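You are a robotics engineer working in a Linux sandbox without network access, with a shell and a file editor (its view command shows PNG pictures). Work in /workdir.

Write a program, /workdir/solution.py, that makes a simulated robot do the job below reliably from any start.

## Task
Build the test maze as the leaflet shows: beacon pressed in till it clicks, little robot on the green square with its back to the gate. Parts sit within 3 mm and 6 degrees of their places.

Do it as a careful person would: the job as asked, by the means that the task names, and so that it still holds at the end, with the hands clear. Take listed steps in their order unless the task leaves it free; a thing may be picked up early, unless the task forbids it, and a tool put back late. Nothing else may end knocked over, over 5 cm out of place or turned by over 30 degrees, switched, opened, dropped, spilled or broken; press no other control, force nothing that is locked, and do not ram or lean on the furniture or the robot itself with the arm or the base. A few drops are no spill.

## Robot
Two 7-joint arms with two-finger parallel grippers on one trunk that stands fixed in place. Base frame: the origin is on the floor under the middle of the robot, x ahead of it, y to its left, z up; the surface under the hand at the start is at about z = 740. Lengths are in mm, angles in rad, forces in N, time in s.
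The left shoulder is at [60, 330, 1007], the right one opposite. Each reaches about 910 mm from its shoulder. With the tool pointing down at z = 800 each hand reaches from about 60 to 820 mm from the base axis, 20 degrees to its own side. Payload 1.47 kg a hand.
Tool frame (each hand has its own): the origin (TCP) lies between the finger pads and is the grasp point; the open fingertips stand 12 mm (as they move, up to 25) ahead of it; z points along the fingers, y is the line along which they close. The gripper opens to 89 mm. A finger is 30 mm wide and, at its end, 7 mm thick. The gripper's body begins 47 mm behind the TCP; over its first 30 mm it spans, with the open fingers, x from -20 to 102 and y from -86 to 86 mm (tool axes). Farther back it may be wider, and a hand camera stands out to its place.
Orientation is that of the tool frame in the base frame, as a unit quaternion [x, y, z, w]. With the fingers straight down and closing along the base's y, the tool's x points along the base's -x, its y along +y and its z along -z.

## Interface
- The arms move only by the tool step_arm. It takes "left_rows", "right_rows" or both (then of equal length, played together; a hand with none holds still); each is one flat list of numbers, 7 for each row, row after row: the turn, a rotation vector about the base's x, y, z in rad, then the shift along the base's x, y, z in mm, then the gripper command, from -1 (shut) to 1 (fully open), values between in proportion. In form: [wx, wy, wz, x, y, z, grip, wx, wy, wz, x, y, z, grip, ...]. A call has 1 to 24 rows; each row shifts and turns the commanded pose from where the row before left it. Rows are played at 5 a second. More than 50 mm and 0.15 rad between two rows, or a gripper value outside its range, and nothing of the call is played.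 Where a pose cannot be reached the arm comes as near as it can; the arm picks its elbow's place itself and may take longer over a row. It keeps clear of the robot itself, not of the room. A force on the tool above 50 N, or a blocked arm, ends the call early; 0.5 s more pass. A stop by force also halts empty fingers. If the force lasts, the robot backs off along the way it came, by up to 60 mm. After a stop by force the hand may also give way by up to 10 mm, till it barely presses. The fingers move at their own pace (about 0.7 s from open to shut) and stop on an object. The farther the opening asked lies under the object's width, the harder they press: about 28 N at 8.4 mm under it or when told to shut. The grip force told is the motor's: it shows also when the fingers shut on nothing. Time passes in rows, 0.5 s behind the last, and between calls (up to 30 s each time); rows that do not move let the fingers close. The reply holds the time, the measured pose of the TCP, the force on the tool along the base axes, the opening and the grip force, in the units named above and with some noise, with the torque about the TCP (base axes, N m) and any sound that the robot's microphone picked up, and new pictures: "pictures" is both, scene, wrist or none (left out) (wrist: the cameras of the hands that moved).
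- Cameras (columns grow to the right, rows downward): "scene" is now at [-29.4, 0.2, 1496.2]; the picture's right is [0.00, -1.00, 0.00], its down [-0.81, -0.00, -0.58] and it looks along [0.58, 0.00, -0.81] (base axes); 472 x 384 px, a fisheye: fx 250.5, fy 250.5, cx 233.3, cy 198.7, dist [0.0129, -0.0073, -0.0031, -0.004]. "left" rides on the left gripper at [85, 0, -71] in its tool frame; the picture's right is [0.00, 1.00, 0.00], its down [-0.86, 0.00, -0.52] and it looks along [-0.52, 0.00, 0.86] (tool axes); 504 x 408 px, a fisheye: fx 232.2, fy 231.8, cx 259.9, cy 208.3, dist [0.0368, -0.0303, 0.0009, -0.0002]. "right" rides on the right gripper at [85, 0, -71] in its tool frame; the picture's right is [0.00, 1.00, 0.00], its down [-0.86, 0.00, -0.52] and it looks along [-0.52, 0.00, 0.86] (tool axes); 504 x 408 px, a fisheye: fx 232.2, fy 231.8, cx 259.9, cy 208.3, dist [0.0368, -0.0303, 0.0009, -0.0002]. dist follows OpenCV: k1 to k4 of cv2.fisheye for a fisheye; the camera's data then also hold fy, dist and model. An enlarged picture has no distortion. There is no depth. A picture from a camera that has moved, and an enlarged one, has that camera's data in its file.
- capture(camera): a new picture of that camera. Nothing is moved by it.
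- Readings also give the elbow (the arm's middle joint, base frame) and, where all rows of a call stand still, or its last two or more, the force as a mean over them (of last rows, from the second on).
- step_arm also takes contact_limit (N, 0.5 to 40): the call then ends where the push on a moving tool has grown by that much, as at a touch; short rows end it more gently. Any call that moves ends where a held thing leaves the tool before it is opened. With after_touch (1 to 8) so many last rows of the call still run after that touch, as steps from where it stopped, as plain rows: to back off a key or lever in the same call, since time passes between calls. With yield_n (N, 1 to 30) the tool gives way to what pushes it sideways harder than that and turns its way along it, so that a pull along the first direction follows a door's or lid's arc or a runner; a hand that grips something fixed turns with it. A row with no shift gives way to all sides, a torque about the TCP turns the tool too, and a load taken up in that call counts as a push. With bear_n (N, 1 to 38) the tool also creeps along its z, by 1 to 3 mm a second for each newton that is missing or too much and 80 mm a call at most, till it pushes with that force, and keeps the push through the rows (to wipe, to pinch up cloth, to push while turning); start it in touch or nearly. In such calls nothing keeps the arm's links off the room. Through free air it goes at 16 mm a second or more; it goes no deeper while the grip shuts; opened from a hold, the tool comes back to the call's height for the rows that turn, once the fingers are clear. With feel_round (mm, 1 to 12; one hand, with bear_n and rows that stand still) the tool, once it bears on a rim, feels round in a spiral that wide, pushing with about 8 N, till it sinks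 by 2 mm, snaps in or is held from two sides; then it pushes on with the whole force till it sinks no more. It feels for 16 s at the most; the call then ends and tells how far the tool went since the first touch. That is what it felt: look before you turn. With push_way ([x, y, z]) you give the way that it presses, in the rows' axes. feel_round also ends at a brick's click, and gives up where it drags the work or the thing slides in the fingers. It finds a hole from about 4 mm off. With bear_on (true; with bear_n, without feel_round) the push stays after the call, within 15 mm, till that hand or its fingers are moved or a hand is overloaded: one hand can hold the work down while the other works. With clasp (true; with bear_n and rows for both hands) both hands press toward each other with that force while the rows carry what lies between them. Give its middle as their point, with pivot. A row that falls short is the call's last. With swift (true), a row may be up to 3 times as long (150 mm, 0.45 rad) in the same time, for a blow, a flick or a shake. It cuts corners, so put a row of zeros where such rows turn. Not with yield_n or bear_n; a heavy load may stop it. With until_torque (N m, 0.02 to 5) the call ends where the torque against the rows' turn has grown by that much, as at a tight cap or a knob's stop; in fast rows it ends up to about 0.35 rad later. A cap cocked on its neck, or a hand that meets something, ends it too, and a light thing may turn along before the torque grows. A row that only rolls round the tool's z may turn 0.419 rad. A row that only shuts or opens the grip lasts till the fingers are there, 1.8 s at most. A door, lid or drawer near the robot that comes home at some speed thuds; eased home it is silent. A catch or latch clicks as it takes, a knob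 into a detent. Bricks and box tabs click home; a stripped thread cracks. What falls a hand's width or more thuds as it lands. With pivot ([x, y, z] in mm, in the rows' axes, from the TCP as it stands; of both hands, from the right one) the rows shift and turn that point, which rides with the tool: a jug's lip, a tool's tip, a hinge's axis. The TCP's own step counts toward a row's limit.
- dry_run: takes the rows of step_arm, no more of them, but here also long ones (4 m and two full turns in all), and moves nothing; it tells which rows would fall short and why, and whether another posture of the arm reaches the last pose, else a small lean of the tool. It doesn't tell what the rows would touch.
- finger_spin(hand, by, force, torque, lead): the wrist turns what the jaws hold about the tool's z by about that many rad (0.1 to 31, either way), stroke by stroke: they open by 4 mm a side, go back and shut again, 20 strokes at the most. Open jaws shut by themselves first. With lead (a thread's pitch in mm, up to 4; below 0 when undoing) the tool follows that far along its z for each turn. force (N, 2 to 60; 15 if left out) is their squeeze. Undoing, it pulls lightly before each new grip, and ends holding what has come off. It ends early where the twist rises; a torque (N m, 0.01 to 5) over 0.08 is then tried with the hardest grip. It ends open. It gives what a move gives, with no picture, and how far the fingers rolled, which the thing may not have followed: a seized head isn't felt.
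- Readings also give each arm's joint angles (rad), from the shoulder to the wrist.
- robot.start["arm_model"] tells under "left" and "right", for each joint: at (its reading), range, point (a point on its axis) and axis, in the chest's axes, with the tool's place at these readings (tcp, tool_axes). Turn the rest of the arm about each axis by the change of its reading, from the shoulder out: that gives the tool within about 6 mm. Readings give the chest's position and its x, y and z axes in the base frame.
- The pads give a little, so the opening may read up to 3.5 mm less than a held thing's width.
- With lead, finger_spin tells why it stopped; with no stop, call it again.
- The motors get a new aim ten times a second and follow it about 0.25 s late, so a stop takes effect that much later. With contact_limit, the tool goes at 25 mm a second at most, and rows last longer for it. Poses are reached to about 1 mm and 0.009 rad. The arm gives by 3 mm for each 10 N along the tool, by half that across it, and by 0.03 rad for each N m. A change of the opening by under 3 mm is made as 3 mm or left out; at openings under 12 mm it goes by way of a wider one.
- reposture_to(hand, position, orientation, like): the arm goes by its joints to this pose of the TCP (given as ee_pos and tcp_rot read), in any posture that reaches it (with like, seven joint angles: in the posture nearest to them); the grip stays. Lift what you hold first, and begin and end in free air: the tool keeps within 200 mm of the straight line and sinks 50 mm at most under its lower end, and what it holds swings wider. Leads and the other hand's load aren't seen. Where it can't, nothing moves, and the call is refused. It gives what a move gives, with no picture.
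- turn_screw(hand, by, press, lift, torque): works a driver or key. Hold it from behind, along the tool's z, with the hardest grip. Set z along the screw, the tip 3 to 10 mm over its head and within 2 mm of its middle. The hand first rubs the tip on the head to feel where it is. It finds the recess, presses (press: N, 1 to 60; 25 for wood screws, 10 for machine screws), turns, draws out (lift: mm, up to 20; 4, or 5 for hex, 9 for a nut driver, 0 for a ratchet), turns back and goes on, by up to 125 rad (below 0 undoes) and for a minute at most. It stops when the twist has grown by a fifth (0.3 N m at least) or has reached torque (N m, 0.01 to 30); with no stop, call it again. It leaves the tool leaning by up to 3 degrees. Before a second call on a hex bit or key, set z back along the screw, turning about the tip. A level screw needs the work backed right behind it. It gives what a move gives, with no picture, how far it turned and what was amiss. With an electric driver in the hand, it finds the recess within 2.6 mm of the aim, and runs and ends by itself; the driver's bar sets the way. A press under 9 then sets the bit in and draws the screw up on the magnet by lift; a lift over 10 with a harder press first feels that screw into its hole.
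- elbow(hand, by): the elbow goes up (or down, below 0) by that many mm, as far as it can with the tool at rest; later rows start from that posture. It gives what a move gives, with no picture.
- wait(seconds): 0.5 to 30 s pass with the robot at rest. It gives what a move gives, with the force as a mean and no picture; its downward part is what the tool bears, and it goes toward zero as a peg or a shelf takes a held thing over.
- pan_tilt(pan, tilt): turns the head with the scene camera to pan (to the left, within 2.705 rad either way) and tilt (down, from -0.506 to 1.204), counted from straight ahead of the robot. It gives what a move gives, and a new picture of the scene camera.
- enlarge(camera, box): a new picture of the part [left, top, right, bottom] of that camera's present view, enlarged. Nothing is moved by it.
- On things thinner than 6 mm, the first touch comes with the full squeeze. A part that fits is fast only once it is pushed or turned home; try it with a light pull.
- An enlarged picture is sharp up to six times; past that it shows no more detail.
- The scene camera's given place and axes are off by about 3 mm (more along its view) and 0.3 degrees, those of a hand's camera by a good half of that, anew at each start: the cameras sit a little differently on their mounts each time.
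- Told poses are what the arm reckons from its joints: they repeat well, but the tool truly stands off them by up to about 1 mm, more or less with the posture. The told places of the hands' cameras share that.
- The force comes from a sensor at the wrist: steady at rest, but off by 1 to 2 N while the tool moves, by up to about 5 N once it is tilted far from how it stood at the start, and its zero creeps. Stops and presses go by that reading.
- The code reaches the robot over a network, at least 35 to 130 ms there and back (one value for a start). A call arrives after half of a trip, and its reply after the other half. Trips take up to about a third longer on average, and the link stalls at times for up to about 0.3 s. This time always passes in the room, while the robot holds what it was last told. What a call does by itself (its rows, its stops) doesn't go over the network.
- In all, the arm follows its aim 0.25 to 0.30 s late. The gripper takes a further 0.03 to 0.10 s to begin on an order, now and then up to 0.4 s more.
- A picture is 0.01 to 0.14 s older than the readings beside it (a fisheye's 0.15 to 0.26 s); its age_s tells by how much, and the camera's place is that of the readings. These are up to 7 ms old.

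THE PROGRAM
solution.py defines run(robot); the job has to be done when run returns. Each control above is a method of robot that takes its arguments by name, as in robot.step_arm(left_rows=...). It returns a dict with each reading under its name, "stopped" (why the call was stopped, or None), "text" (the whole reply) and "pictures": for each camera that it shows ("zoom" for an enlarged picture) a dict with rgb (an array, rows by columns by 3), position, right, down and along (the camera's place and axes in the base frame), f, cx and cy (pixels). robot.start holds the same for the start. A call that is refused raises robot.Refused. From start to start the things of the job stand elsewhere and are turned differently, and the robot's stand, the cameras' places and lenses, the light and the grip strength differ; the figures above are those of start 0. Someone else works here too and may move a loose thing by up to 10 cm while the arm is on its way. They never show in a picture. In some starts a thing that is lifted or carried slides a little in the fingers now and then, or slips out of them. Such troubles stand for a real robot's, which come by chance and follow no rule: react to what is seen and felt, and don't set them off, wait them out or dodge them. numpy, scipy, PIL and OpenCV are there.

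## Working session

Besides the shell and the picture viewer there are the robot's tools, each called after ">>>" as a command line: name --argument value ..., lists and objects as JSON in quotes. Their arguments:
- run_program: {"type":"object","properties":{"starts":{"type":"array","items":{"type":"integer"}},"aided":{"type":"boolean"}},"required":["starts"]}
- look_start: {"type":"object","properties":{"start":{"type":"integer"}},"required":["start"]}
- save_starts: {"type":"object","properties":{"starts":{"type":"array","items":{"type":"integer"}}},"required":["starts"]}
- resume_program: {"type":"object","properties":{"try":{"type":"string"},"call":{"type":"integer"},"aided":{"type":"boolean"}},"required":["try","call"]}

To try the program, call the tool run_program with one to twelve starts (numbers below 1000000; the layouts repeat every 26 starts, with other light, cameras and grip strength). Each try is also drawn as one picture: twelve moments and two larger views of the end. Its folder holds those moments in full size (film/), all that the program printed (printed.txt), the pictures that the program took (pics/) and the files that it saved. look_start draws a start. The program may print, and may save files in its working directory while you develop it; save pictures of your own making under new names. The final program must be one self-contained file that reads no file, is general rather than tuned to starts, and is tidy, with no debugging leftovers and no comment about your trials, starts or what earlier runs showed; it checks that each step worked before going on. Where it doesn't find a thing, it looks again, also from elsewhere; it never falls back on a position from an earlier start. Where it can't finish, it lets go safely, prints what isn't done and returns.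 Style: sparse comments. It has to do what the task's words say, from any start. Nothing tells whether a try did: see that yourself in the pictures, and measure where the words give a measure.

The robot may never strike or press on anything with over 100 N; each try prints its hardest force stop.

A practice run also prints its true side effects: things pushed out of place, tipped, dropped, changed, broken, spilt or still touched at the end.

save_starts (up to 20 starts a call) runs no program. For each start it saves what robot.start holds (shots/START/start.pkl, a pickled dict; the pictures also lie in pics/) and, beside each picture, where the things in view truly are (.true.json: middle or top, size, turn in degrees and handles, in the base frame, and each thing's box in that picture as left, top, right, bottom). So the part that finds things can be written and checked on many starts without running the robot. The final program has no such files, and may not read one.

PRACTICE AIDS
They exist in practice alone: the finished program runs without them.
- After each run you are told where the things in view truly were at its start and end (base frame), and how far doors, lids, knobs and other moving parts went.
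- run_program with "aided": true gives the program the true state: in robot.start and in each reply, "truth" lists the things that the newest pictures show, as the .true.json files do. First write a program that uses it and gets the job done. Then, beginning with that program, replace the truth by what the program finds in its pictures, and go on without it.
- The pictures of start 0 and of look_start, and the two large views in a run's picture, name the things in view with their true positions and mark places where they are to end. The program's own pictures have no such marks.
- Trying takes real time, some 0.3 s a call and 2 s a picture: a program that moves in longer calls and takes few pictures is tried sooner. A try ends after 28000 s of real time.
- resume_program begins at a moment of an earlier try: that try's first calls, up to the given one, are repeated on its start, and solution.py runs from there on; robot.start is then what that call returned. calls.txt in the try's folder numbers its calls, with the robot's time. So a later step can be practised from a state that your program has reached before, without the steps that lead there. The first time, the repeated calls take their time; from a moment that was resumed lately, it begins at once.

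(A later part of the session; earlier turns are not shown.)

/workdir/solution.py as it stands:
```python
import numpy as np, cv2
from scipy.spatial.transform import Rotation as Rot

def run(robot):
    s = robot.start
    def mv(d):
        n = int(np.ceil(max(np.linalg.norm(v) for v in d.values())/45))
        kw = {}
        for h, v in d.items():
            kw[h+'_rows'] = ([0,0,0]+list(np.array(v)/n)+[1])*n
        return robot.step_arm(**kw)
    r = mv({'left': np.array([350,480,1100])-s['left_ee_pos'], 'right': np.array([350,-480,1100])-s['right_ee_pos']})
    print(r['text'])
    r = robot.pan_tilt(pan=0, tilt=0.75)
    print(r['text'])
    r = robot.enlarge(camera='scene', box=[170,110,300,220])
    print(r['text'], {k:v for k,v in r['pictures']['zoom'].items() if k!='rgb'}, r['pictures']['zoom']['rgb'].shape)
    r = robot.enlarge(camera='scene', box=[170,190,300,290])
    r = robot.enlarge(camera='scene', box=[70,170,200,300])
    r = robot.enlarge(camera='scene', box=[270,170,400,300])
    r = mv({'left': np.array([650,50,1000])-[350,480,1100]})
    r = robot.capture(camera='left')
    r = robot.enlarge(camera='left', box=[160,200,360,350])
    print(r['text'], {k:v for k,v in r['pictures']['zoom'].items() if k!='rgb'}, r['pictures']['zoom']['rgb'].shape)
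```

View /workdir/runs/003_start0/film.png

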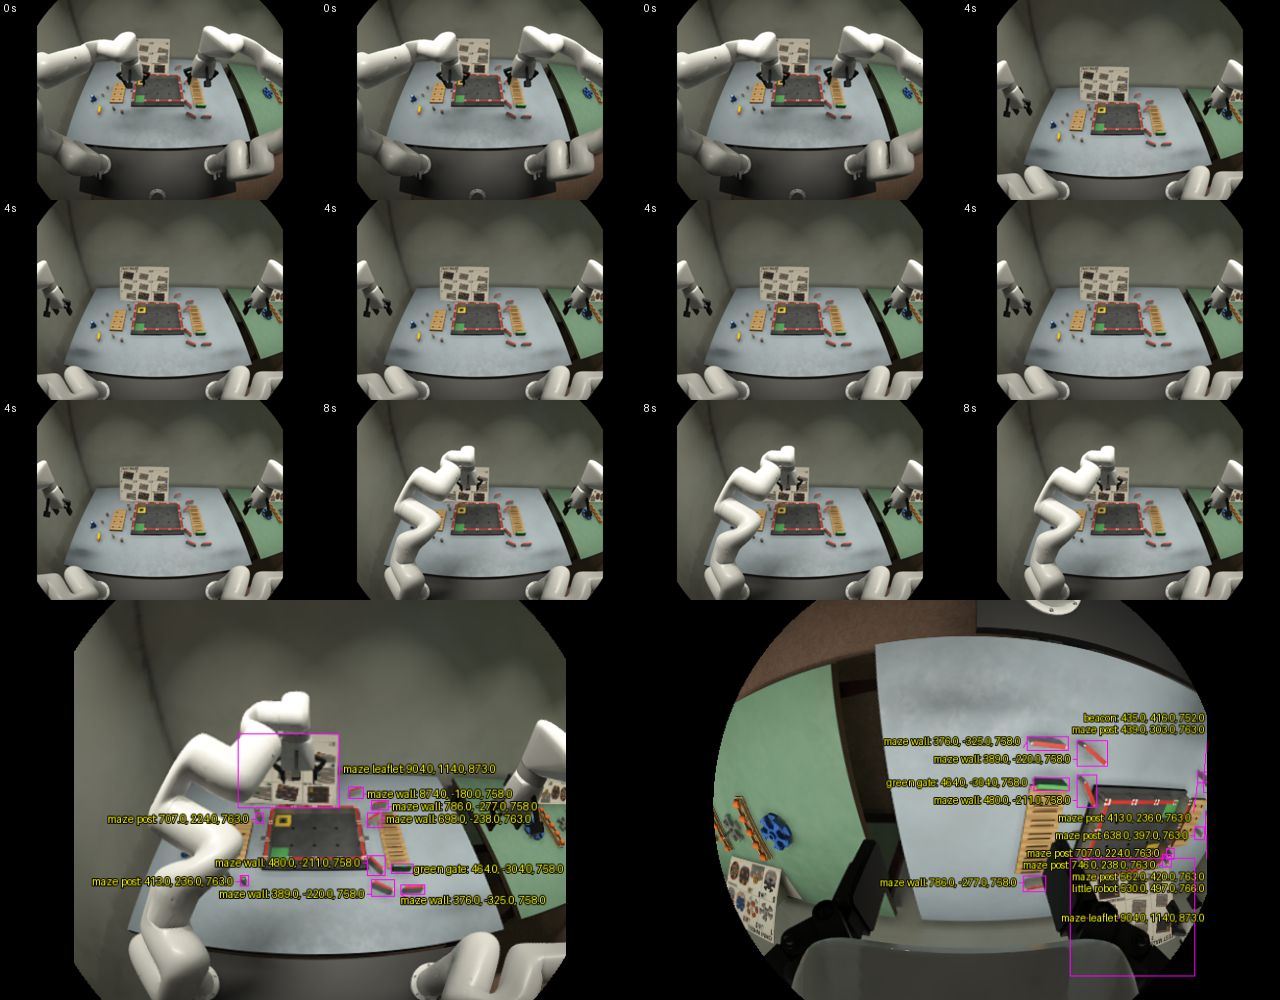

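View /workdir/runs/003_start0/pics/003_zoom.png

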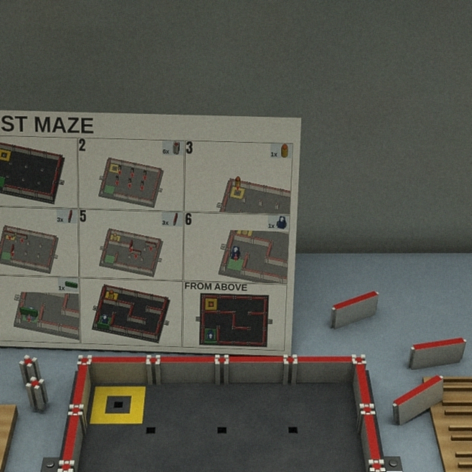

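View /workdir/runs/003_start0/pics/004_zoom.png

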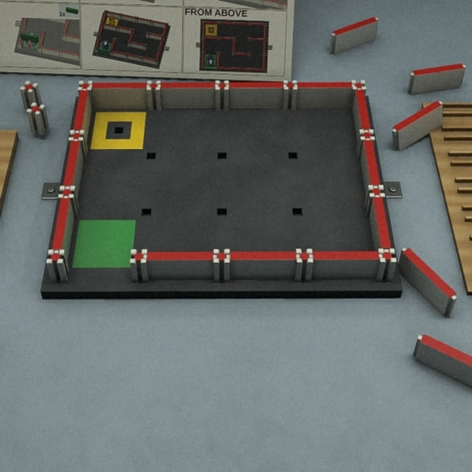

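View /workdir/runs/003_start0/pics/009_zoom.png

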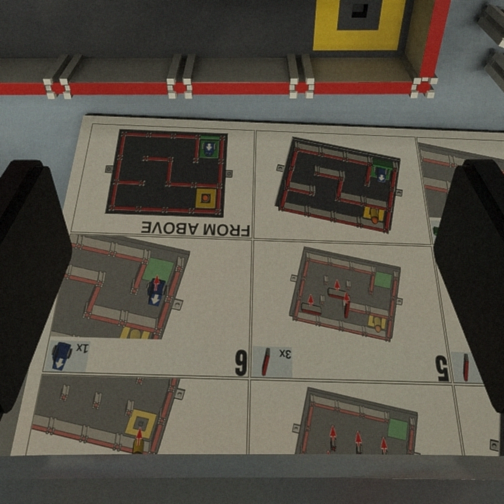

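View /workdir/runs/003_start0/pics/008_left.png

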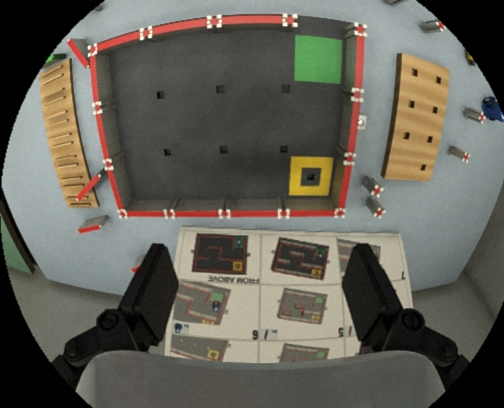

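```bash
cd /workdir; mkdir -p dev; cat > dev/base.py <<'EOF'
import numpy as np, cv2
from scipy.spatial.transform import Rotation as Rot

DOWN = Rot.from_quat([0, 1, 0, 0])

def project(pic, P):
    P = np.atleast_2d(P).astype(float) - pic['position']
    x, y, z = P @ pic['right'], P @ pic['down'], P @ pic['along']
    if pic.get('model') == 'fisheye':
        r = np.hypot(x, y) + 1e-9
        t = np.arctan2(r, z); k = pic['dist']
        td = t*(1+k[0]*t**2+k[1]*t**4+k[2]*t**6+k[3]*t**8)
        return np.c_[pic['f']*td*x/r+pic['cx'], pic['fy']*td*y/r+pic['cy']]
    return np.c_[pic['f']*x/z+pic['cx'], pic['f']*y/z+pic['cy']]

class Rig:
    def __init__(s, robot):
        s.robot = robot; s.r = robot.start
        s.grip = {'left':1,'right':1}
    def pose(s, h):
        return np.array(s.r[h+'_ee_pos'], float), Rot.from_quat(s.r[h+'_tcp_rot'])
    def move(s, h, p=None, R=None, grip=None, step=45, **kw):
        p0, R0 = s.pose(h)
        p = p0 if p is None else np.array(p, float); R = R0 if R is None else R
        if grip is not None: s.grip[h] = grip
        w = (R*R0.inv()).as_rotvec(); d = p-p0
        n = max(1, int(np.ceil(max(np.linalg.norm(d)/step, np.linalg.norm(w)/0.14))))
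        row = list(w/n)+list(d/n)+[s.grip[h]]
        while n > 0:
            k = min(n, 24); n -= k
            s.r = s.robot.step_arm(**{h+'_rows': [float(v) for v in row]*k}, **kw)
            if s.r['stopped']: print('stopped', s.r['stopped']); break
        return s.r
    def zoom(s, cam, P, half):
        pic = s.robot.capture(camera=cam)['pictures'][cam]
        u, v = project(pic, P)[0]
        return s.robot.enlarge(camera=cam, box=[int(u-half), int(v-half), int(u+half), int(v+half)])['pictures']['zoom']
EOF
cat dev/base.py > solution.py; cat >> solution.py <<'EOF'
def run(robot):
    g = Rig(robot)
    g.move('right', [350,-480,1100])
    R = Rot.from_euler('y', -85, degrees=True)*DOWN
    g.move('left', [560,114,1050])
    # camera looks forward-down
    R = Rot.from_euler('y', -35, degrees=True)*DOWN
    g.move('left', [700,114,1050], R)
    print(g.r['text'])
    pic = robot.capture(camera='left')['pictures']['left']
    for z,x in ((955,935),(880,905),(800,875)):
        for y in (230,114,0):
            u,v = project(pic,[x,y,z])[0]
            print(u,v)
            h=50
            robot.enlarge(camera='left', box=[int(u-h),int(v-h),int(u+h),int(v+h)])
EOF
```

```text
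(no output)
```

>>> run_program --starts '[0]'

```text
start 0: the program ran to its end; ended at 6 s after 13 calls; force stops 0; side effects: none; picture: runs/004_start0/film.png
truly, at the start (base frame, mm): maze post middle [413.0, 236.0, 763.0], turned 91.0 degrees; maze post middle [562.0, 420.0, 763.0], turned -31.0 degrees; maze post middle [638.0, 397.0, 763.0], turned -11.0 degrees; maze post middle [707.0, 224.0, 763.0], turned 160.0 degrees; maze post middle [746.0, 238.0, 763.0], turned -23.0 degrees; maze post middle [439.0, 303.0, 763.0], turned 137.0 degrees; maze wall middle [389.0, -220.0, 758.0], turned 60.0 degrees; maze wall middle [698.0, -238.0, 763.0], turned -59.0 degrees; maze wall middle [874.0, -180.0, 758.0], turned 118.0 degrees; maze wall middle [480.0, -211.0, 758.0], turned 35.0 degrees; maze wall middle [376.0, -325.0, 758.0], turned 87.0 degrees; maze wall middle [786.0, -277.0, 758.0], turned -78.0 degrees; green gate middle [464.0, -304.0, 758.0], turned -93.0 degrees; little robot middle [530.0, 497.0, 766.0], turned 47.0 degrees; beacon middle [435.0, 416.0, 752.0], turned -176.0 degrees; post holder middle [600.0, 300.0, 748.0], turned -90.0 degrees
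truly, at the end (base frame, mm): maze post middle [413.0, 236.0, 763.0], turned 91.0 degrees; maze post middle [562.0, 420.0, 763.0], turned -31.0 degrees; maze post middle [638.0, 397.0, 763.0], turned -11.0 degrees; maze post middle [707.0, 224.0, 763.0], turned 160.0 degrees; maze post middle [746.0, 238.0, 763.0], turned -23.0 degrees; maze post middle [439.0, 303.0, 763.0], turned 137.0 degrees; maze wall middle [389.0, -220.0, 758.0], turned 60.0 degrees; maze wall middle [698.0, -238.0, 763.0], turned -59.0 degrees; maze wall middle [874.0, -180.0, 758.0], turned 118.0 degrees; maze wall middle [480.0, -211.0, 758.0], turned 35.0 degrees; maze wall middle [376.0, -325.0, 758.0], turned 87.0 degrees; maze wall middle [786.0, -277.0, 758.0], turned -78.0 degrees; green gate middle [464.0, -304.0, 758.0], turned -93.0 degrees; little robot middle [530.0, 497.0, 766.0], turned 47.0 degrees; beacon middle [435.0, 416.0, 752.0], turned -176.0 degrees; maze leaflet middle [904.0, 114.0, 873.0], turned -93.0 degrees
clock: 5.0
left_ee_pos: [699.9, 113.1, 1049.5]
left_tcp_rot: [0.002, 0.954, 0.0, 0.299]
left_wrist_force: [0.6, -0.1, -0.1]
left_ft_torque: [-0.04, 0.06, -0.03]
left_width: 88.8
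left_grasp_force: 0.1
left_joint angles: [0.428, 0.288, -0.065, 1.67, -0.325, 0.635, -2.566]
left_elbow: [183.0, 278.0, 1272.9]
right_ee_pos: [349.5, -480.4, 1100.5]
right_tcp_rot: [0.0, 1.0, -0.001, 0.0]
right_wrist_force: [0.1, -0.1, -0.1]
right_ft_torque: [0.02, 0.0, 0.0]
right_width: 88.8
right_grasp_force: 0.0
right_joint angles: [1.011, -1.038, -0.782, 2.063, -0.691, 1.876, -2.84]
right_elbow: [-33.2, -548.0, 1188.0]
left joints allow a turn about the tool's z of: [0.524, -6.283]
chest position: [0.1, 0.1, 1007.0]
chest axes: [[1.0, 0.0, -0.0001], [0.0, 1.0, 0.0], [0.0001, 0.0, 1.0]]
head pan, tilt: [0.002, 0.951]
332.31987798159764 236.29777532083028
259.48764508828503 237.31275427063818
187.98159734080406 236.63960579000917
331.7523821716599 185.85020456038194
259.3670618817012 185.38071081421376
188.30576439116416 186.22251153188574
328.81140982852577 135.69627362058924
259.266089286288 133.92894006917254
190.9935395083699 136.08320484512885
```

```bash
cd /workdir; ls runs/004_start0/pics; python3 - <<'EOF'
import cv2,glob,numpy as np
fs=sorted(glob.glob('runs/004_start0/pics/*zoom.png'))
ims=[cv2.rotate(cv2.imread(f),cv2.ROTATE_180) for f in fs]
m=np.vstack([np.hstack(ims[i*3:i*3+3]) for i in range(3)])
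cv2.imwrite('pics/leaf.png',m)
EOF
```

```text
000_left.json
000_left.png
000_right.json
000_right.png
000_scene.json
000_scene.png
005_left.json
005_left.png
006_zoom.json
006_zoom.png
007_zoom.json
007_zoom.png
008_zoom.json
008_zoom.png
009_zoom.json
009_zoom.png
010_zoom.json
010_zoom.png
011_zoom.json
011_zoom.png
012_zoom.json
012_zoom.png
013_zoom.json
013_zoom.png
014_zoom.json
014_zoom.png
```

View /workdir/pics/leaf.png

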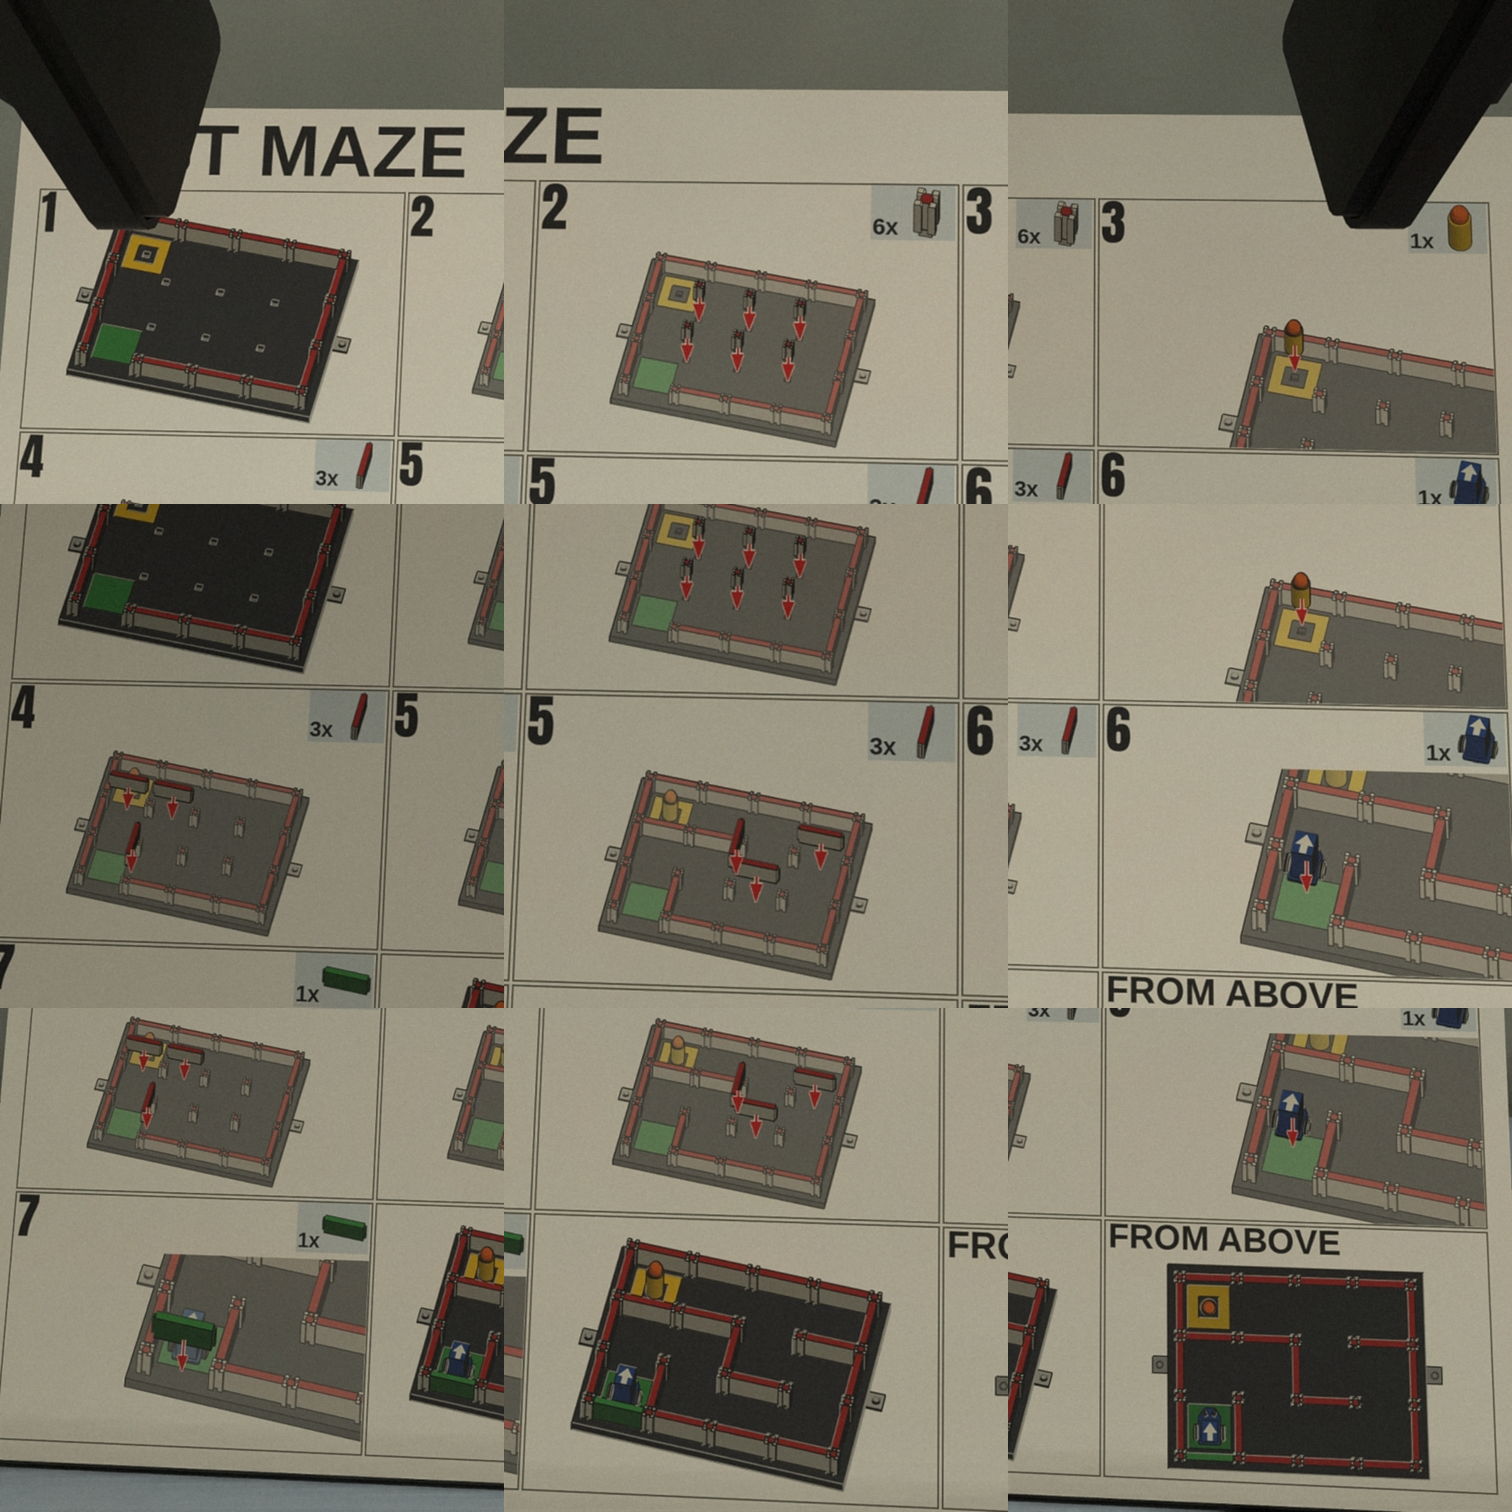

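```bash
cd /workdir; python3 - <<'EOF'
import cv2,pickle,numpy as np
ims=[]
for s in range(1,13):
    st=pickle.load(open(f'shots/{s}/start.pkl','rb'))
    im=st['pictures']['left']['rgb'][60:380,40:480,::-1].copy()
    cv2.putText(im,str(s),(5,20),0,0.7,(0,255,255),2)
    ims.append(im)
m=np.vstack([np.hstack(ims[i*3:i*3+3]) for i in range(4)])
cv2.imwrite('pics/m.png',m)
EOF
```

```text
(no output)
```

View /workdir/pics/m.png

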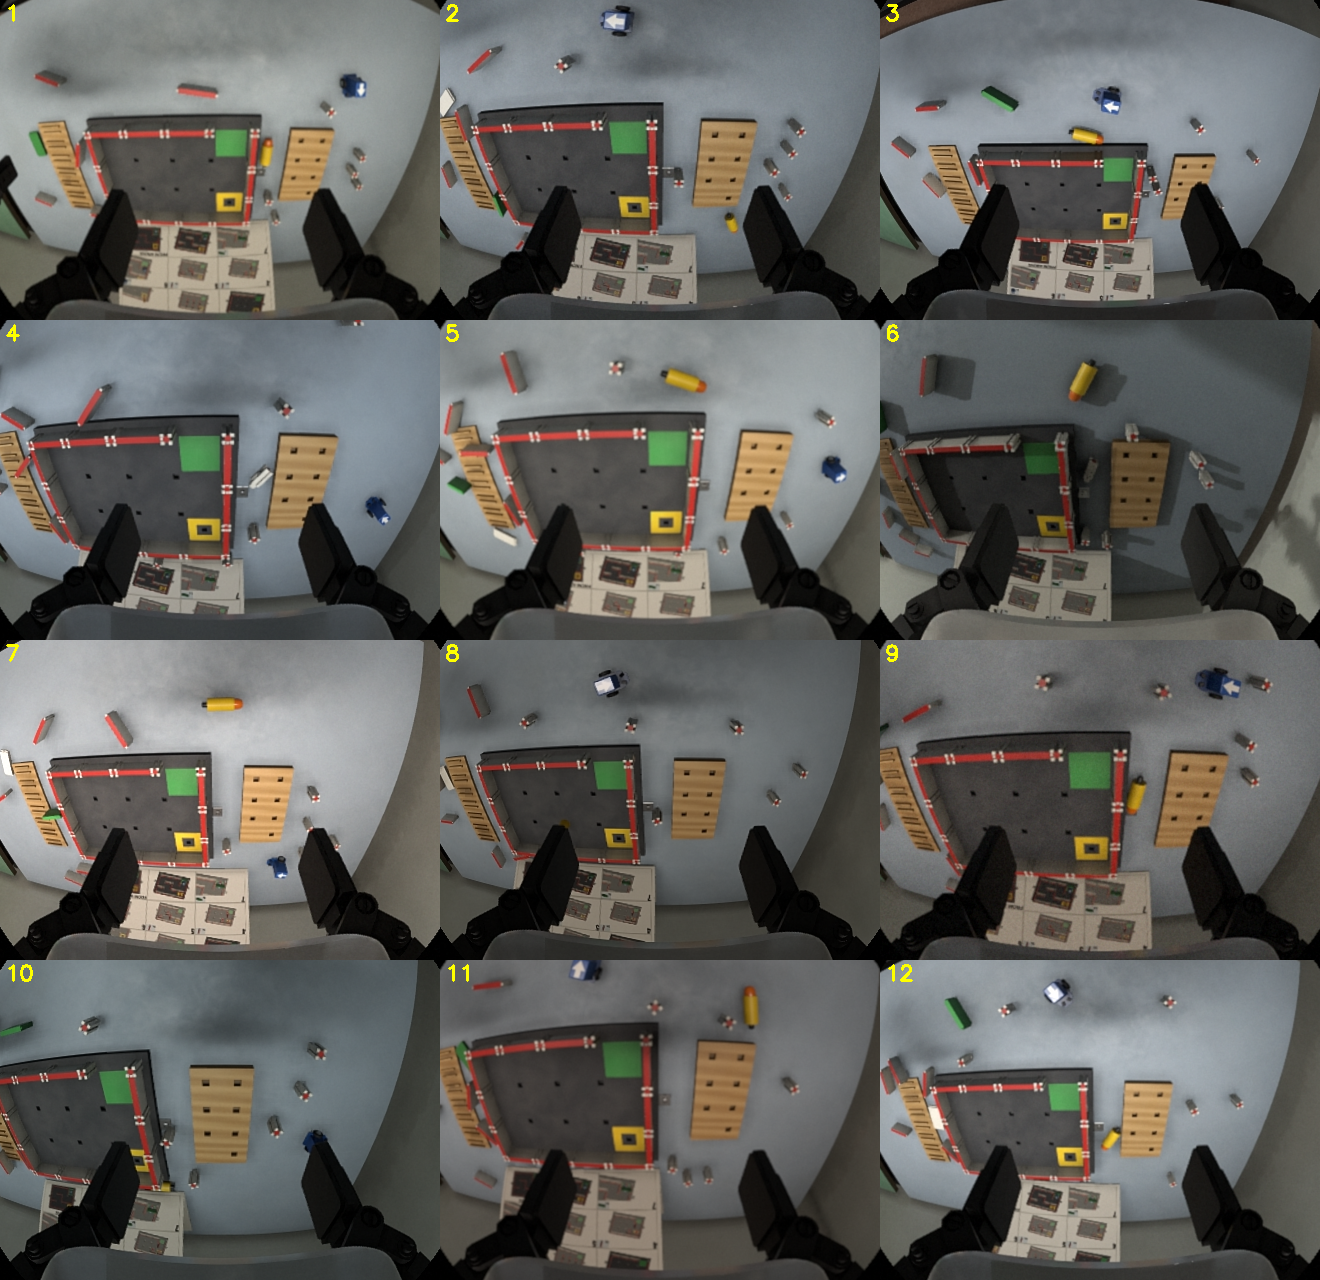

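```bash
cd /workdir; cat dev/base.py > solution.py; cat >> solution.py <<'EOF'
def run(robot):
    g = Rig(robot)
    g.move('right', [350,-480,1100])
    def look(h, P, dist, tilt, yaw, half):
        # tilt: camera view elevation from vertical
        R = Rot.from_euler('z', yaw, degrees=True)*Rot.from_euler('y', -(tilt-31.2), degrees=True)*DOWN
        along = R.apply([-0.518,0,0.855])
        cam = np.array(P)-dist*along
        p = cam-R.apply([85,0,-71])
        p0,_ = g.pose(h)
        g.move(h, [p0[0],p0[1],max(p0[2],p[2],900)])
        g.move(h, [p[0],p[1],max(p[2],900)], R)
        g.move(h, p, R)
        print(p.round(), g.pose(h)[0])
        return g.zoom(h, P, half)
    look('left',[413,236,763],220,60,0,42)
    look('left',[413,236,763],200,0,0,42)
    look('left',[435,416,752],200,0,0,55)
    look('left',[435,416,752],220,55,0,55)
    look('left',[530,497,766],220,0,0,45)
    look('left',[530,497,766],240,55,0,45)
    look('left',[700,135,755],200,0,0,70)
    look('left',[520,130,770],240,50,0,70)
    g.move('left',[350,480,1100],DOWN)
    look('right',[389,-220,758],220,55,0,55)
    look('right',[389,-220,758],200,0,0,55)
    look('right',[464,-304,758],220,55,40,55)
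    look('right',[698,-238,758],220,45,0,55)
EOF
```

```text
(no output)
```

>>> run_program --starts '[0]'

```text
start 0: the program ran to its end; ended at 58 s after 62 calls; force stops 0; side effects: none; picture: runs/005_start0/film.png
truly, at the start (base frame, mm): maze post middle [413.0, 236.0, 763.0], turned 91.0 degrees; maze post middle [562.0, 420.0, 763.0], turned -31.0 degrees; maze post middle [638.0, 397.0, 763.0], turned -11.0 degrees; maze post middle [707.0, 224.0, 763.0], turned 160.0 degrees; maze post middle [746.0, 238.0, 763.0], turned -23.0 degrees; maze post middle [439.0, 303.0, 763.0], turned 137.0 degrees; maze wall middle [389.0, -220.0, 758.0], turned 60.0 degrees; maze wall middle [698.0, -238.0, 763.0], turned -59.0 degrees; maze wall middle [874.0, -180.0, 758.0], turned 118.0 degrees; maze wall middle [480.0, -211.0, 758.0], turned 35.0 degrees; maze wall middle [376.0, -325.0, 758.0], turned 87.0 degrees; maze wall middle [786.0, -277.0, 758.0], turned -78.0 degrees; green gate middle [464.0, -304.0, 758.0], turned -93.0 degrees; little robot middle [530.0, 497.0, 766.0], turned 47.0 degrees; beacon middle [435.0, 416.0, 752.0], turned -176.0 degrees; post holder middle [600.0, 300.0, 748.0], turned -90.0 degrees
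truly, at the end (base frame, mm): maze post middle [413.0, 236.0, 763.0], turned 91.0 degrees; maze post middle [562.0, 420.0, 763.0], turned -31.0 degrees; maze post middle [638.0, 397.0, 763.0], turned -11.0 degrees; maze post middle [707.0, 224.0, 763.0], turned 160.0 degrees; maze post middle [746.0, 238.0, 763.0], turned -23.0 degrees; maze post middle [439.0, 303.0, 763.0], turned 137.0 degrees; maze wall middle [389.0, -220.0, 758.0], turned 60.0 degrees; maze wall middle [698.0, -238.0, 763.0], turned -59.0 degrees; maze wall middle [874.0, -180.0, 758.0], turned 118.0 degrees; maze wall middle [480.0, -211.0, 758.0], turned 35.0 degrees; maze wall middle [376.0, -325.0, 758.0], turned 87.0 degrees; maze wall middle [786.0, -277.0, 758.0], turned -78.0 degrees; green gate middle [464.0, -304.0, 758.0], turned -93.0 degrees; little robot middle [530.0, 497.0, 766.0], turned 47.0 degrees; beacon middle [435.0, 416.0, 752.0], turned -176.0 degrees; wall holder middle [615.0, -300.0, 747.0], turned -90.0 degrees
[331. 236. 852.] [331.1 236.5 850.1]
[449. 236. 858.] [448.9 236.5 857.5]
[471. 416. 847.] [470.6 417.1 847.5]
[361. 416. 847.] [361.6 416.2 880.5]
[566. 497. 881.] [566.3 497.3 881.4]
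[440. 497. 873.] [440.1 497.8 873. ]
[736. 135. 850.] [671.8 212.7 899.9]
[440. 130. 884.] [440.6 130.7 884.5]
[ 315. -220.  853.] [ 316.2 -220.6  855. ]
[ 425. -220.  853.] [ 423.5 -219.7  852.5]
[ 408. -351.  853.] [ 407.1 -349.3  900.9]
[ 642. -238.  865.] [ 641.3 -238.1  864.9]
```

```bash
cd /workdir; cat > dev/mont.py <<'EOF'
import cv2,glob,numpy as np,sys
def mont(fs,cols,out,size=None,label=True):
    ims=[]
    for f in fs:
        im=cv2.imread(f) if isinstance(f,str) else f
        if size:
            k=size/max(im.shape[:2]); im=cv2.resize(im,None,fx=k,fy=k,interpolation=cv2.INTER_AREA if k<1 else cv2.INTER_CUBIC)
        if label and isinstance(f,str): cv2.putText(im,f.split('/')[-1][:-4],(3,14),0,0.45,(0,255,255),1)
        ims.append(im)
    H=max(i.shape[0] for i in ims); W=max(i.shape[1] for i in ims)
    rows=-(-len(ims)//cols)
    m=np.zeros((rows*H,cols*W,3),np.uint8)
    for i,im in enumerate(ims): m[i//cols*H:i//cols*H+im.shape[0], i%cols*W:i%cols*W+im.shape[1]]=im
    cv2.imwrite(out,m)
if __name__=='__main__':
    cols=int(sys.argv[1]); size=int(sys.argv[2]); mont(sys.argv[3:],cols,'/workdir/pics/m.png',size or None)
EOF
python3 dev/mont.py 3 0 $(ls runs/005_start0/pics/*zoom.png | head -6); cp pics/m.png pics/m1.png;  python3 dev/mont.py 3 0 $(ls runs/005_start0/pics/*zoom.png | tail -6)
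```

```text
(no output)
```

View /workdir/pics/m1.png

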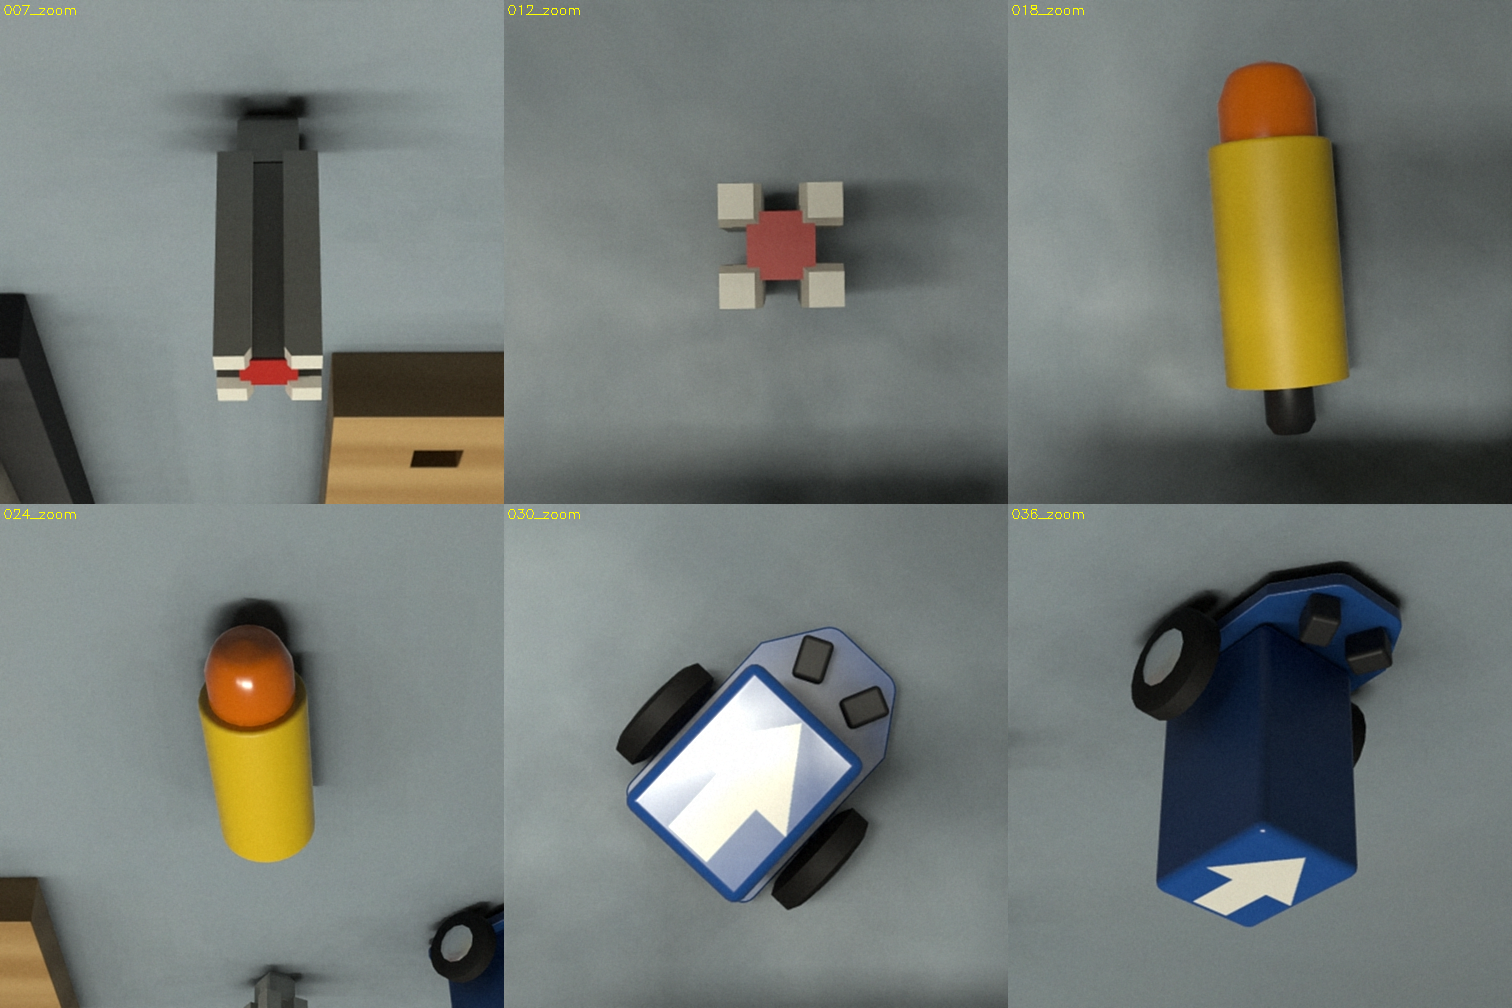

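View /workdir/pics/m.png

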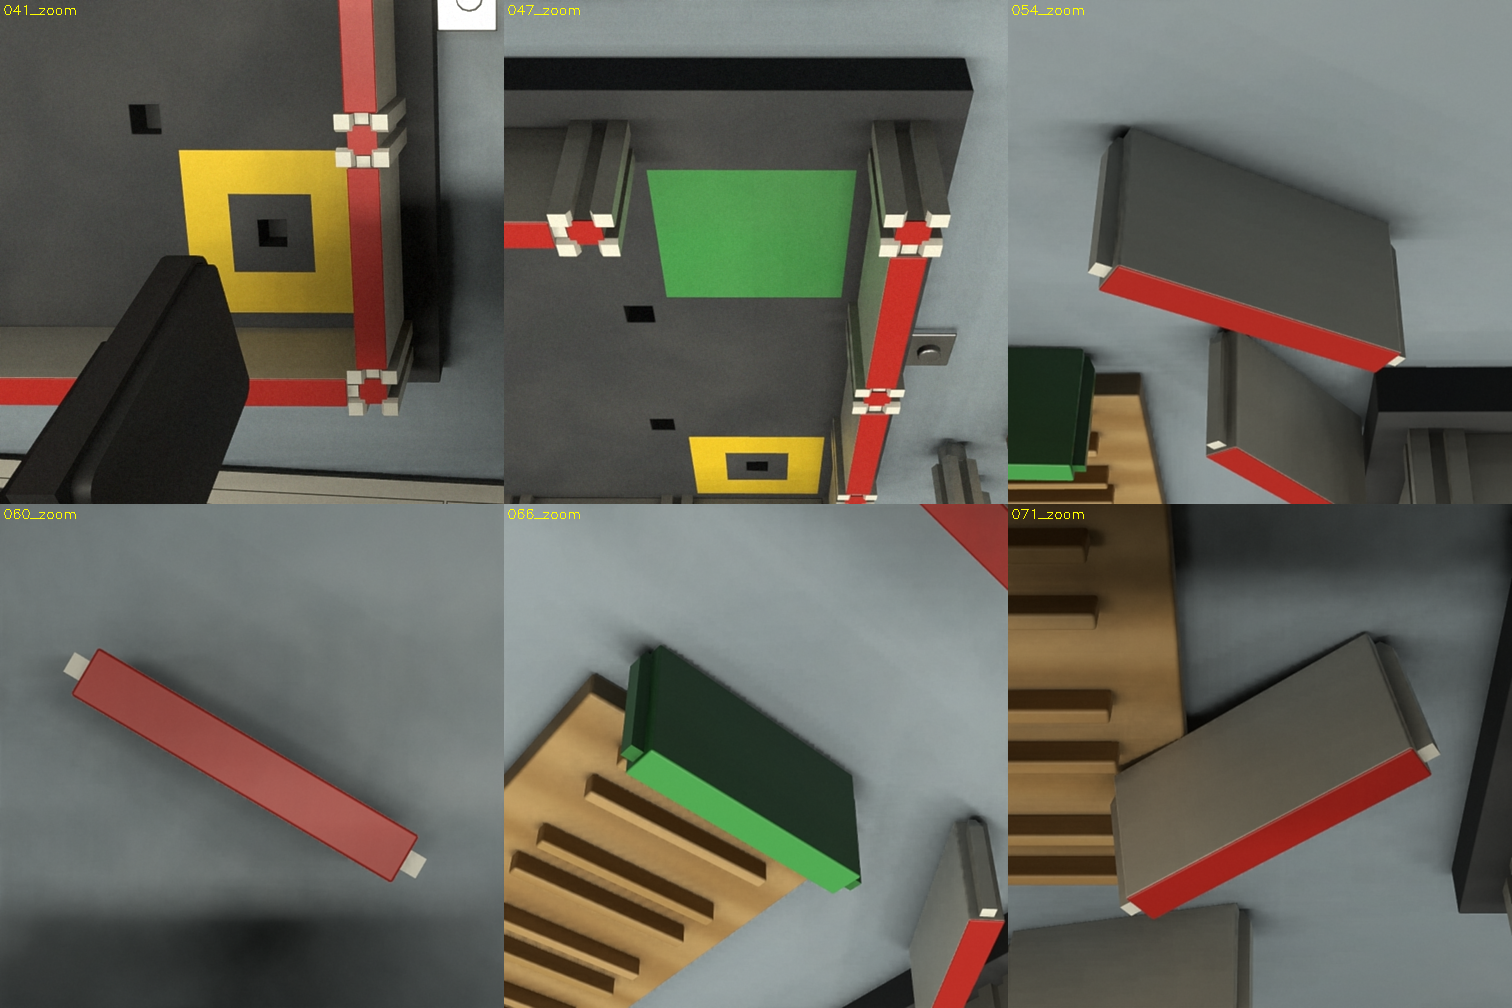

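```bash
cd /workdir; cat dev/base.py > solution.py; cat >> solution.py <<'EOF'
def run(robot):
    g = Rig(robot)
    g.move('right', [350,-480,1100])
    pic = robot.pan_tilt(pan=0.0, tilt=0.75)['pictures']['scene']
    P = np.array([420,60,1100.])
    v = P-pic['position']; v/=np.linalg.norm(v)
    z = np.cross(v,[0,1,0]); z/=np.linalg.norm(z)
    if z[2]>0: z=-z
    side = np.cross(z,v)
    log=[]
    for name,y in (('side',v),('front',side),('back',-side)):
        x = np.cross(y,z)
        R = Rot.from_matrix(np.c_[x,y,z])
        try:
            r = robot.reposture_to(hand='left', position=list(P), orientation=list(R.as_quat()))
            g.r=r
            if name=='side': print(r['text'], r.keys())
        except robot.Refused as e:
            print('refused',e); continue
        for w in (89,40,16):
            r = g.move('left', grip=w/89*2-1)
            r = g.r = robot.wait(seconds=0.5)
            print(name, r['left_width'], r['left_ee_pos'], r['left_tcp_rot'], r['left_joint angles'], r['clock'])
            log.append({k:r[k] for k in r if k!='pictures'})
            g.zoom('scene', P-z*35, 45)
            if w==89: g.zoom('scene', P-z*120, 110)
    r = robot.dry_run(left_rows=[0,0,0,300,-200,-200,1, 0,0,0,200,0,0,1])
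    print(r)
    r = robot.dry_run(left_rows=[0,0,0,10,0,0,1])
    print(r)
    import pickle; pickle.dump(log,open('log.pkl','wb'))
EOF
```

```text
(no output)
```

>>> run_program --starts '[0]'

```text
start 0: the program ran to its end; ended at 39 s after 49 calls; force stops 0; side effects: none; picture: runs/006_start0/film.png
truly, at the start (base frame, mm): maze post middle [413.0, 236.0, 763.0], turned 91.0 degrees; maze post middle [562.0, 420.0, 763.0], turned -31.0 degrees; maze post middle [638.0, 397.0, 763.0], turned -11.0 degrees; maze post middle [707.0, 224.0, 763.0], turned 160.0 degrees; maze post middle [746.0, 238.0, 763.0], turned -23.0 degrees; maze post middle [439.0, 303.0, 763.0], turned 137.0 degrees; maze wall middle [389.0, -220.0, 758.0], turned 60.0 degrees; maze wall middle [698.0, -238.0, 763.0], turned -59.0 degrees; maze wall middle [874.0, -180.0, 758.0], turned 118.0 degrees; maze wall middle [480.0, -211.0, 758.0], turned 35.0 degrees; maze wall middle [376.0, -325.0, 758.0], turned 87.0 degrees; maze wall middle [786.0, -277.0, 758.0], turned -78.0 degrees; green gate middle [464.0, -304.0, 758.0], turned -93.0 degrees; little robot middle [530.0, 497.0, 766.0], turned 47.0 degrees; beacon middle [435.0, 416.0, 752.0], turned -176.0 degrees; post holder middle [600.0, 300.0, 748.0], turned -90.0 degrees
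truly, at the end (base frame, mm): maze post middle [413.0, 236.0, 763.0], turned 91.0 degrees; maze post middle [562.0, 420.0, 763.0], turned -31.0 degrees; maze post middle [638.0, 397.0, 763.0], turned -11.0 degrees; maze post middle [707.0, 224.0, 763.0], turned 160.0 degrees; maze post middle [746.0, 238.0, 763.0], turned -23.0 degrees; maze post middle [439.0, 303.0, 763.0], turned 137.0 degrees; maze wall middle [389.0, -220.0, 758.0], turned 60.0 degrees; maze wall middle [698.0, -238.0, 763.0], turned -59.0 degrees; maze wall middle [874.0, -180.0, 758.0], turned 118.0 degrees; maze wall middle [480.0, -211.0, 758.0], turned 35.0 degrees; maze wall middle [376.0, -325.0, 758.0], turned 87.0 degrees; maze wall middle [786.0, -277.0, 758.0], turned -78.0 degrees; green gate middle [464.0, -304.0, 758.0], turned -93.0 degrees; little robot middle [530.0, 497.0, 766.0], turned 47.0 degrees; beacon middle [435.0, 416.0, 752.0], turned -176.0 degrees
t_ft_torque: [0.03, -0.04, 0.02]
left_width: 88.8
left_grasp_force: 0.0
left_joint angles: [0.703, 0.579, -0.463, 0.963, 0.557, 2.347, 2.128]
left_elbow: [228.1, 219.1, 1226.1]
right_ee_pos: [349.4, -480.4, 1100.6]
right_tcp_rot: [0.0, 1.0, -0.001, 0.0]
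right_wrist_force: [0.1, -0.1, -0.1]
right_ft_torque: [0.01, 0.01, 0.0]
right_width: 88.8
right_grasp_force: 0.1
right_joint angles: [1.011, -1.038, -0.782, 2.063, -0.691, 1.876, -2.84]
right_elbow: [-33.0, -547.9, 1187.9]
chest position: [-0.0, 0.1, 1007.0]
chest axes: [[1.0, 0.0, 0.0], [0.0, 1.0, 0.0], [0.0, 0.0, 1.0]]
head pan, tilt: [-0.002, 0.752] dict_keys(['stopped', 'text', 'clock', 'left_ee_pos', 'left_tcp_rot', 'left_wrist_force', 'left_ft_torque', 'left_width', 'left_grasp_force', 'left_joint angles', 'left_elbow', 'right_ee_pos', 'right_tcp_rot', 'right_wrist_force', 'right_ft_torque', 'right_width', 'right_grasp_force', 'right_joint angles', 'right_elbow', 'chest position', 'chest axes', 'head pan, tilt', 'pictures'])
side 88.8 [420.4, 59.9, 1099.9] [0.626, 0.688, -0.247, -0.273] [0.703, 0.579, -0.463, 0.965, 0.557, 2.347, 2.128] 11.3
side 39.7 [419.5, 60.2, 1100.0] [0.622, 0.691, -0.248, -0.273] [0.707, 0.571, -0.466, 0.981, 0.557, 2.34, 2.133] 14.0
side 15.5 [419.5, 60.2, 1100.0] [0.622, 0.691, -0.248, -0.273] [0.707, 0.571, -0.466, 0.981, 0.557, 2.34, 2.133] 16.6
front 88.8 [419.6, 59.9, 1099.8] [0.929, 0.045, -0.366, -0.017] [0.141, 0.567, 0.508, 1.019, 0.216, 2.22, 0.84] 21.6
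front 39.7 [419.6, 59.9, 1099.8] [0.929, 0.045, -0.366, -0.017] [0.141, 0.567, 0.508, 1.019, 0.216, 2.22, 0.84] 24.4
front 15.5 [419.6, 59.9, 1099.8] [0.929, 0.045, -0.366, -0.017] [0.141, 0.567, 0.508, 1.019, 0.216, 2.22, 0.84] 26.7
back 88.4 [419.7, 59.9, 1100.2] [-0.045, 0.929, 0.018, -0.367] [-0.073, 0.681, 0.939, 1.023, 0.037, 2.203, -2.14] 33.6
back 40.3 [419.7, 59.9, 1100.2] [-0.045, 0.929, 0.018, -0.367] [-0.073, 0.681, 0.939, 1.023, 0.037, 2.203, -2.14] 36.5
back 16.4 [419.8, 59.9, 1100.2] [-0.045, 0.929, 0.018, -0.367] [-0.073, 0.681, 0.939, 1.023, 0.037, 2.203, -2.14] 38.8
{'stopped': None, 'text': 'left hand would fall short: row 1, 2 (row 1: the arm is stretched; short by 354.0 mm and 0.0 rad; no clear posture reaches the last pose from here)', 'left hand would fall short': 'row 1, 2 (row 1: the arm is stretched; short by 354.0 mm and 0.0 rad; no clear posture reaches the last pose from here)', 'pictures': {}}
{'stopped': None, 'text': 'every row is in reach', 'every row is in reach': '', 'pictures': {}}
```

```bash
cd /workdir; cat > dev/util.py <<'EOF'
import json,cv2,numpy as np,glob,pickle
from scipy.spatial.transform import Rotation as Rot
def load(f):
    d=json.load(open(f[:-4]+'.json'))
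    d={k:(np.array(v) if isinstance(v,list) else v) for k,v in d.items()}
    d['rgb']=cv2.imread(f)[:,:,::-1].copy()
    return d
EOF
python3 - <<'EOF'
import sys; sys.path.insert(0,'dev')
from util import *; from base import project; from mont import mont
import os
print(os.listdir('runs/006_start0'))
log=pickle.load(open('runs/006_start0/log.pkl','rb'))
fs=sorted(glob.glob('runs/006_start0/pics/*zoom.png'))
idx=[0,0,1,2,3,3,4,5,6,6,7,8]
out=[]
for f,i in zip(fs,idx):
    pic=load(f); r=log[i]; R=Rot.from_quat(r['left_tcp_rot']).as_matrix(); p=np.array(r['left_ee_pos'])
    big=pic['f']<700
    ax=0 if i<3 else 1
    lim=(-120,120,-280,40) if big else (-70,110,-130,40)
    if not big and ax==1: lim=(-90,90,-130,40)
    k=1.6 if big else 2.8
    a,b=np.meshgrid(np.arange(lim[0],lim[1],1/k),np.arange(lim[2],lim[3],1/k))
    P=p+a.reshape(-1,1)*R[:,ax]+b.reshape(-1,1)*R[:,2]
    uv=project(pic,P).reshape(a.shape+(2,)).astype(np.float32)
    im=cv2.remap(pic['rgb'][:,:,::-1].copy(),uv[...,0],uv[...,1],cv2.INTER_CUBIC)
    im=(255*(im/255.)**0.55).astype(np.uint8)
    st=40 if big else 20
    for x in range(-120,121,st):
        for z in range(-280,41,st):
            cv2.circle(im,(int((x-lim[0])*k),int((z-lim[2])*k)),2 if (x,z)!=(0,0) else 4,(0,0,255),-1)
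    out.append(im)
mont([out[j] for j in (1,0,3,5,4,7)],3,'pics/m.png')
EOF
```

```text
['film', 'calls.txt', 'solution.py', 'printed.txt', 'pics', 'log.pkl', 'film.png']
```

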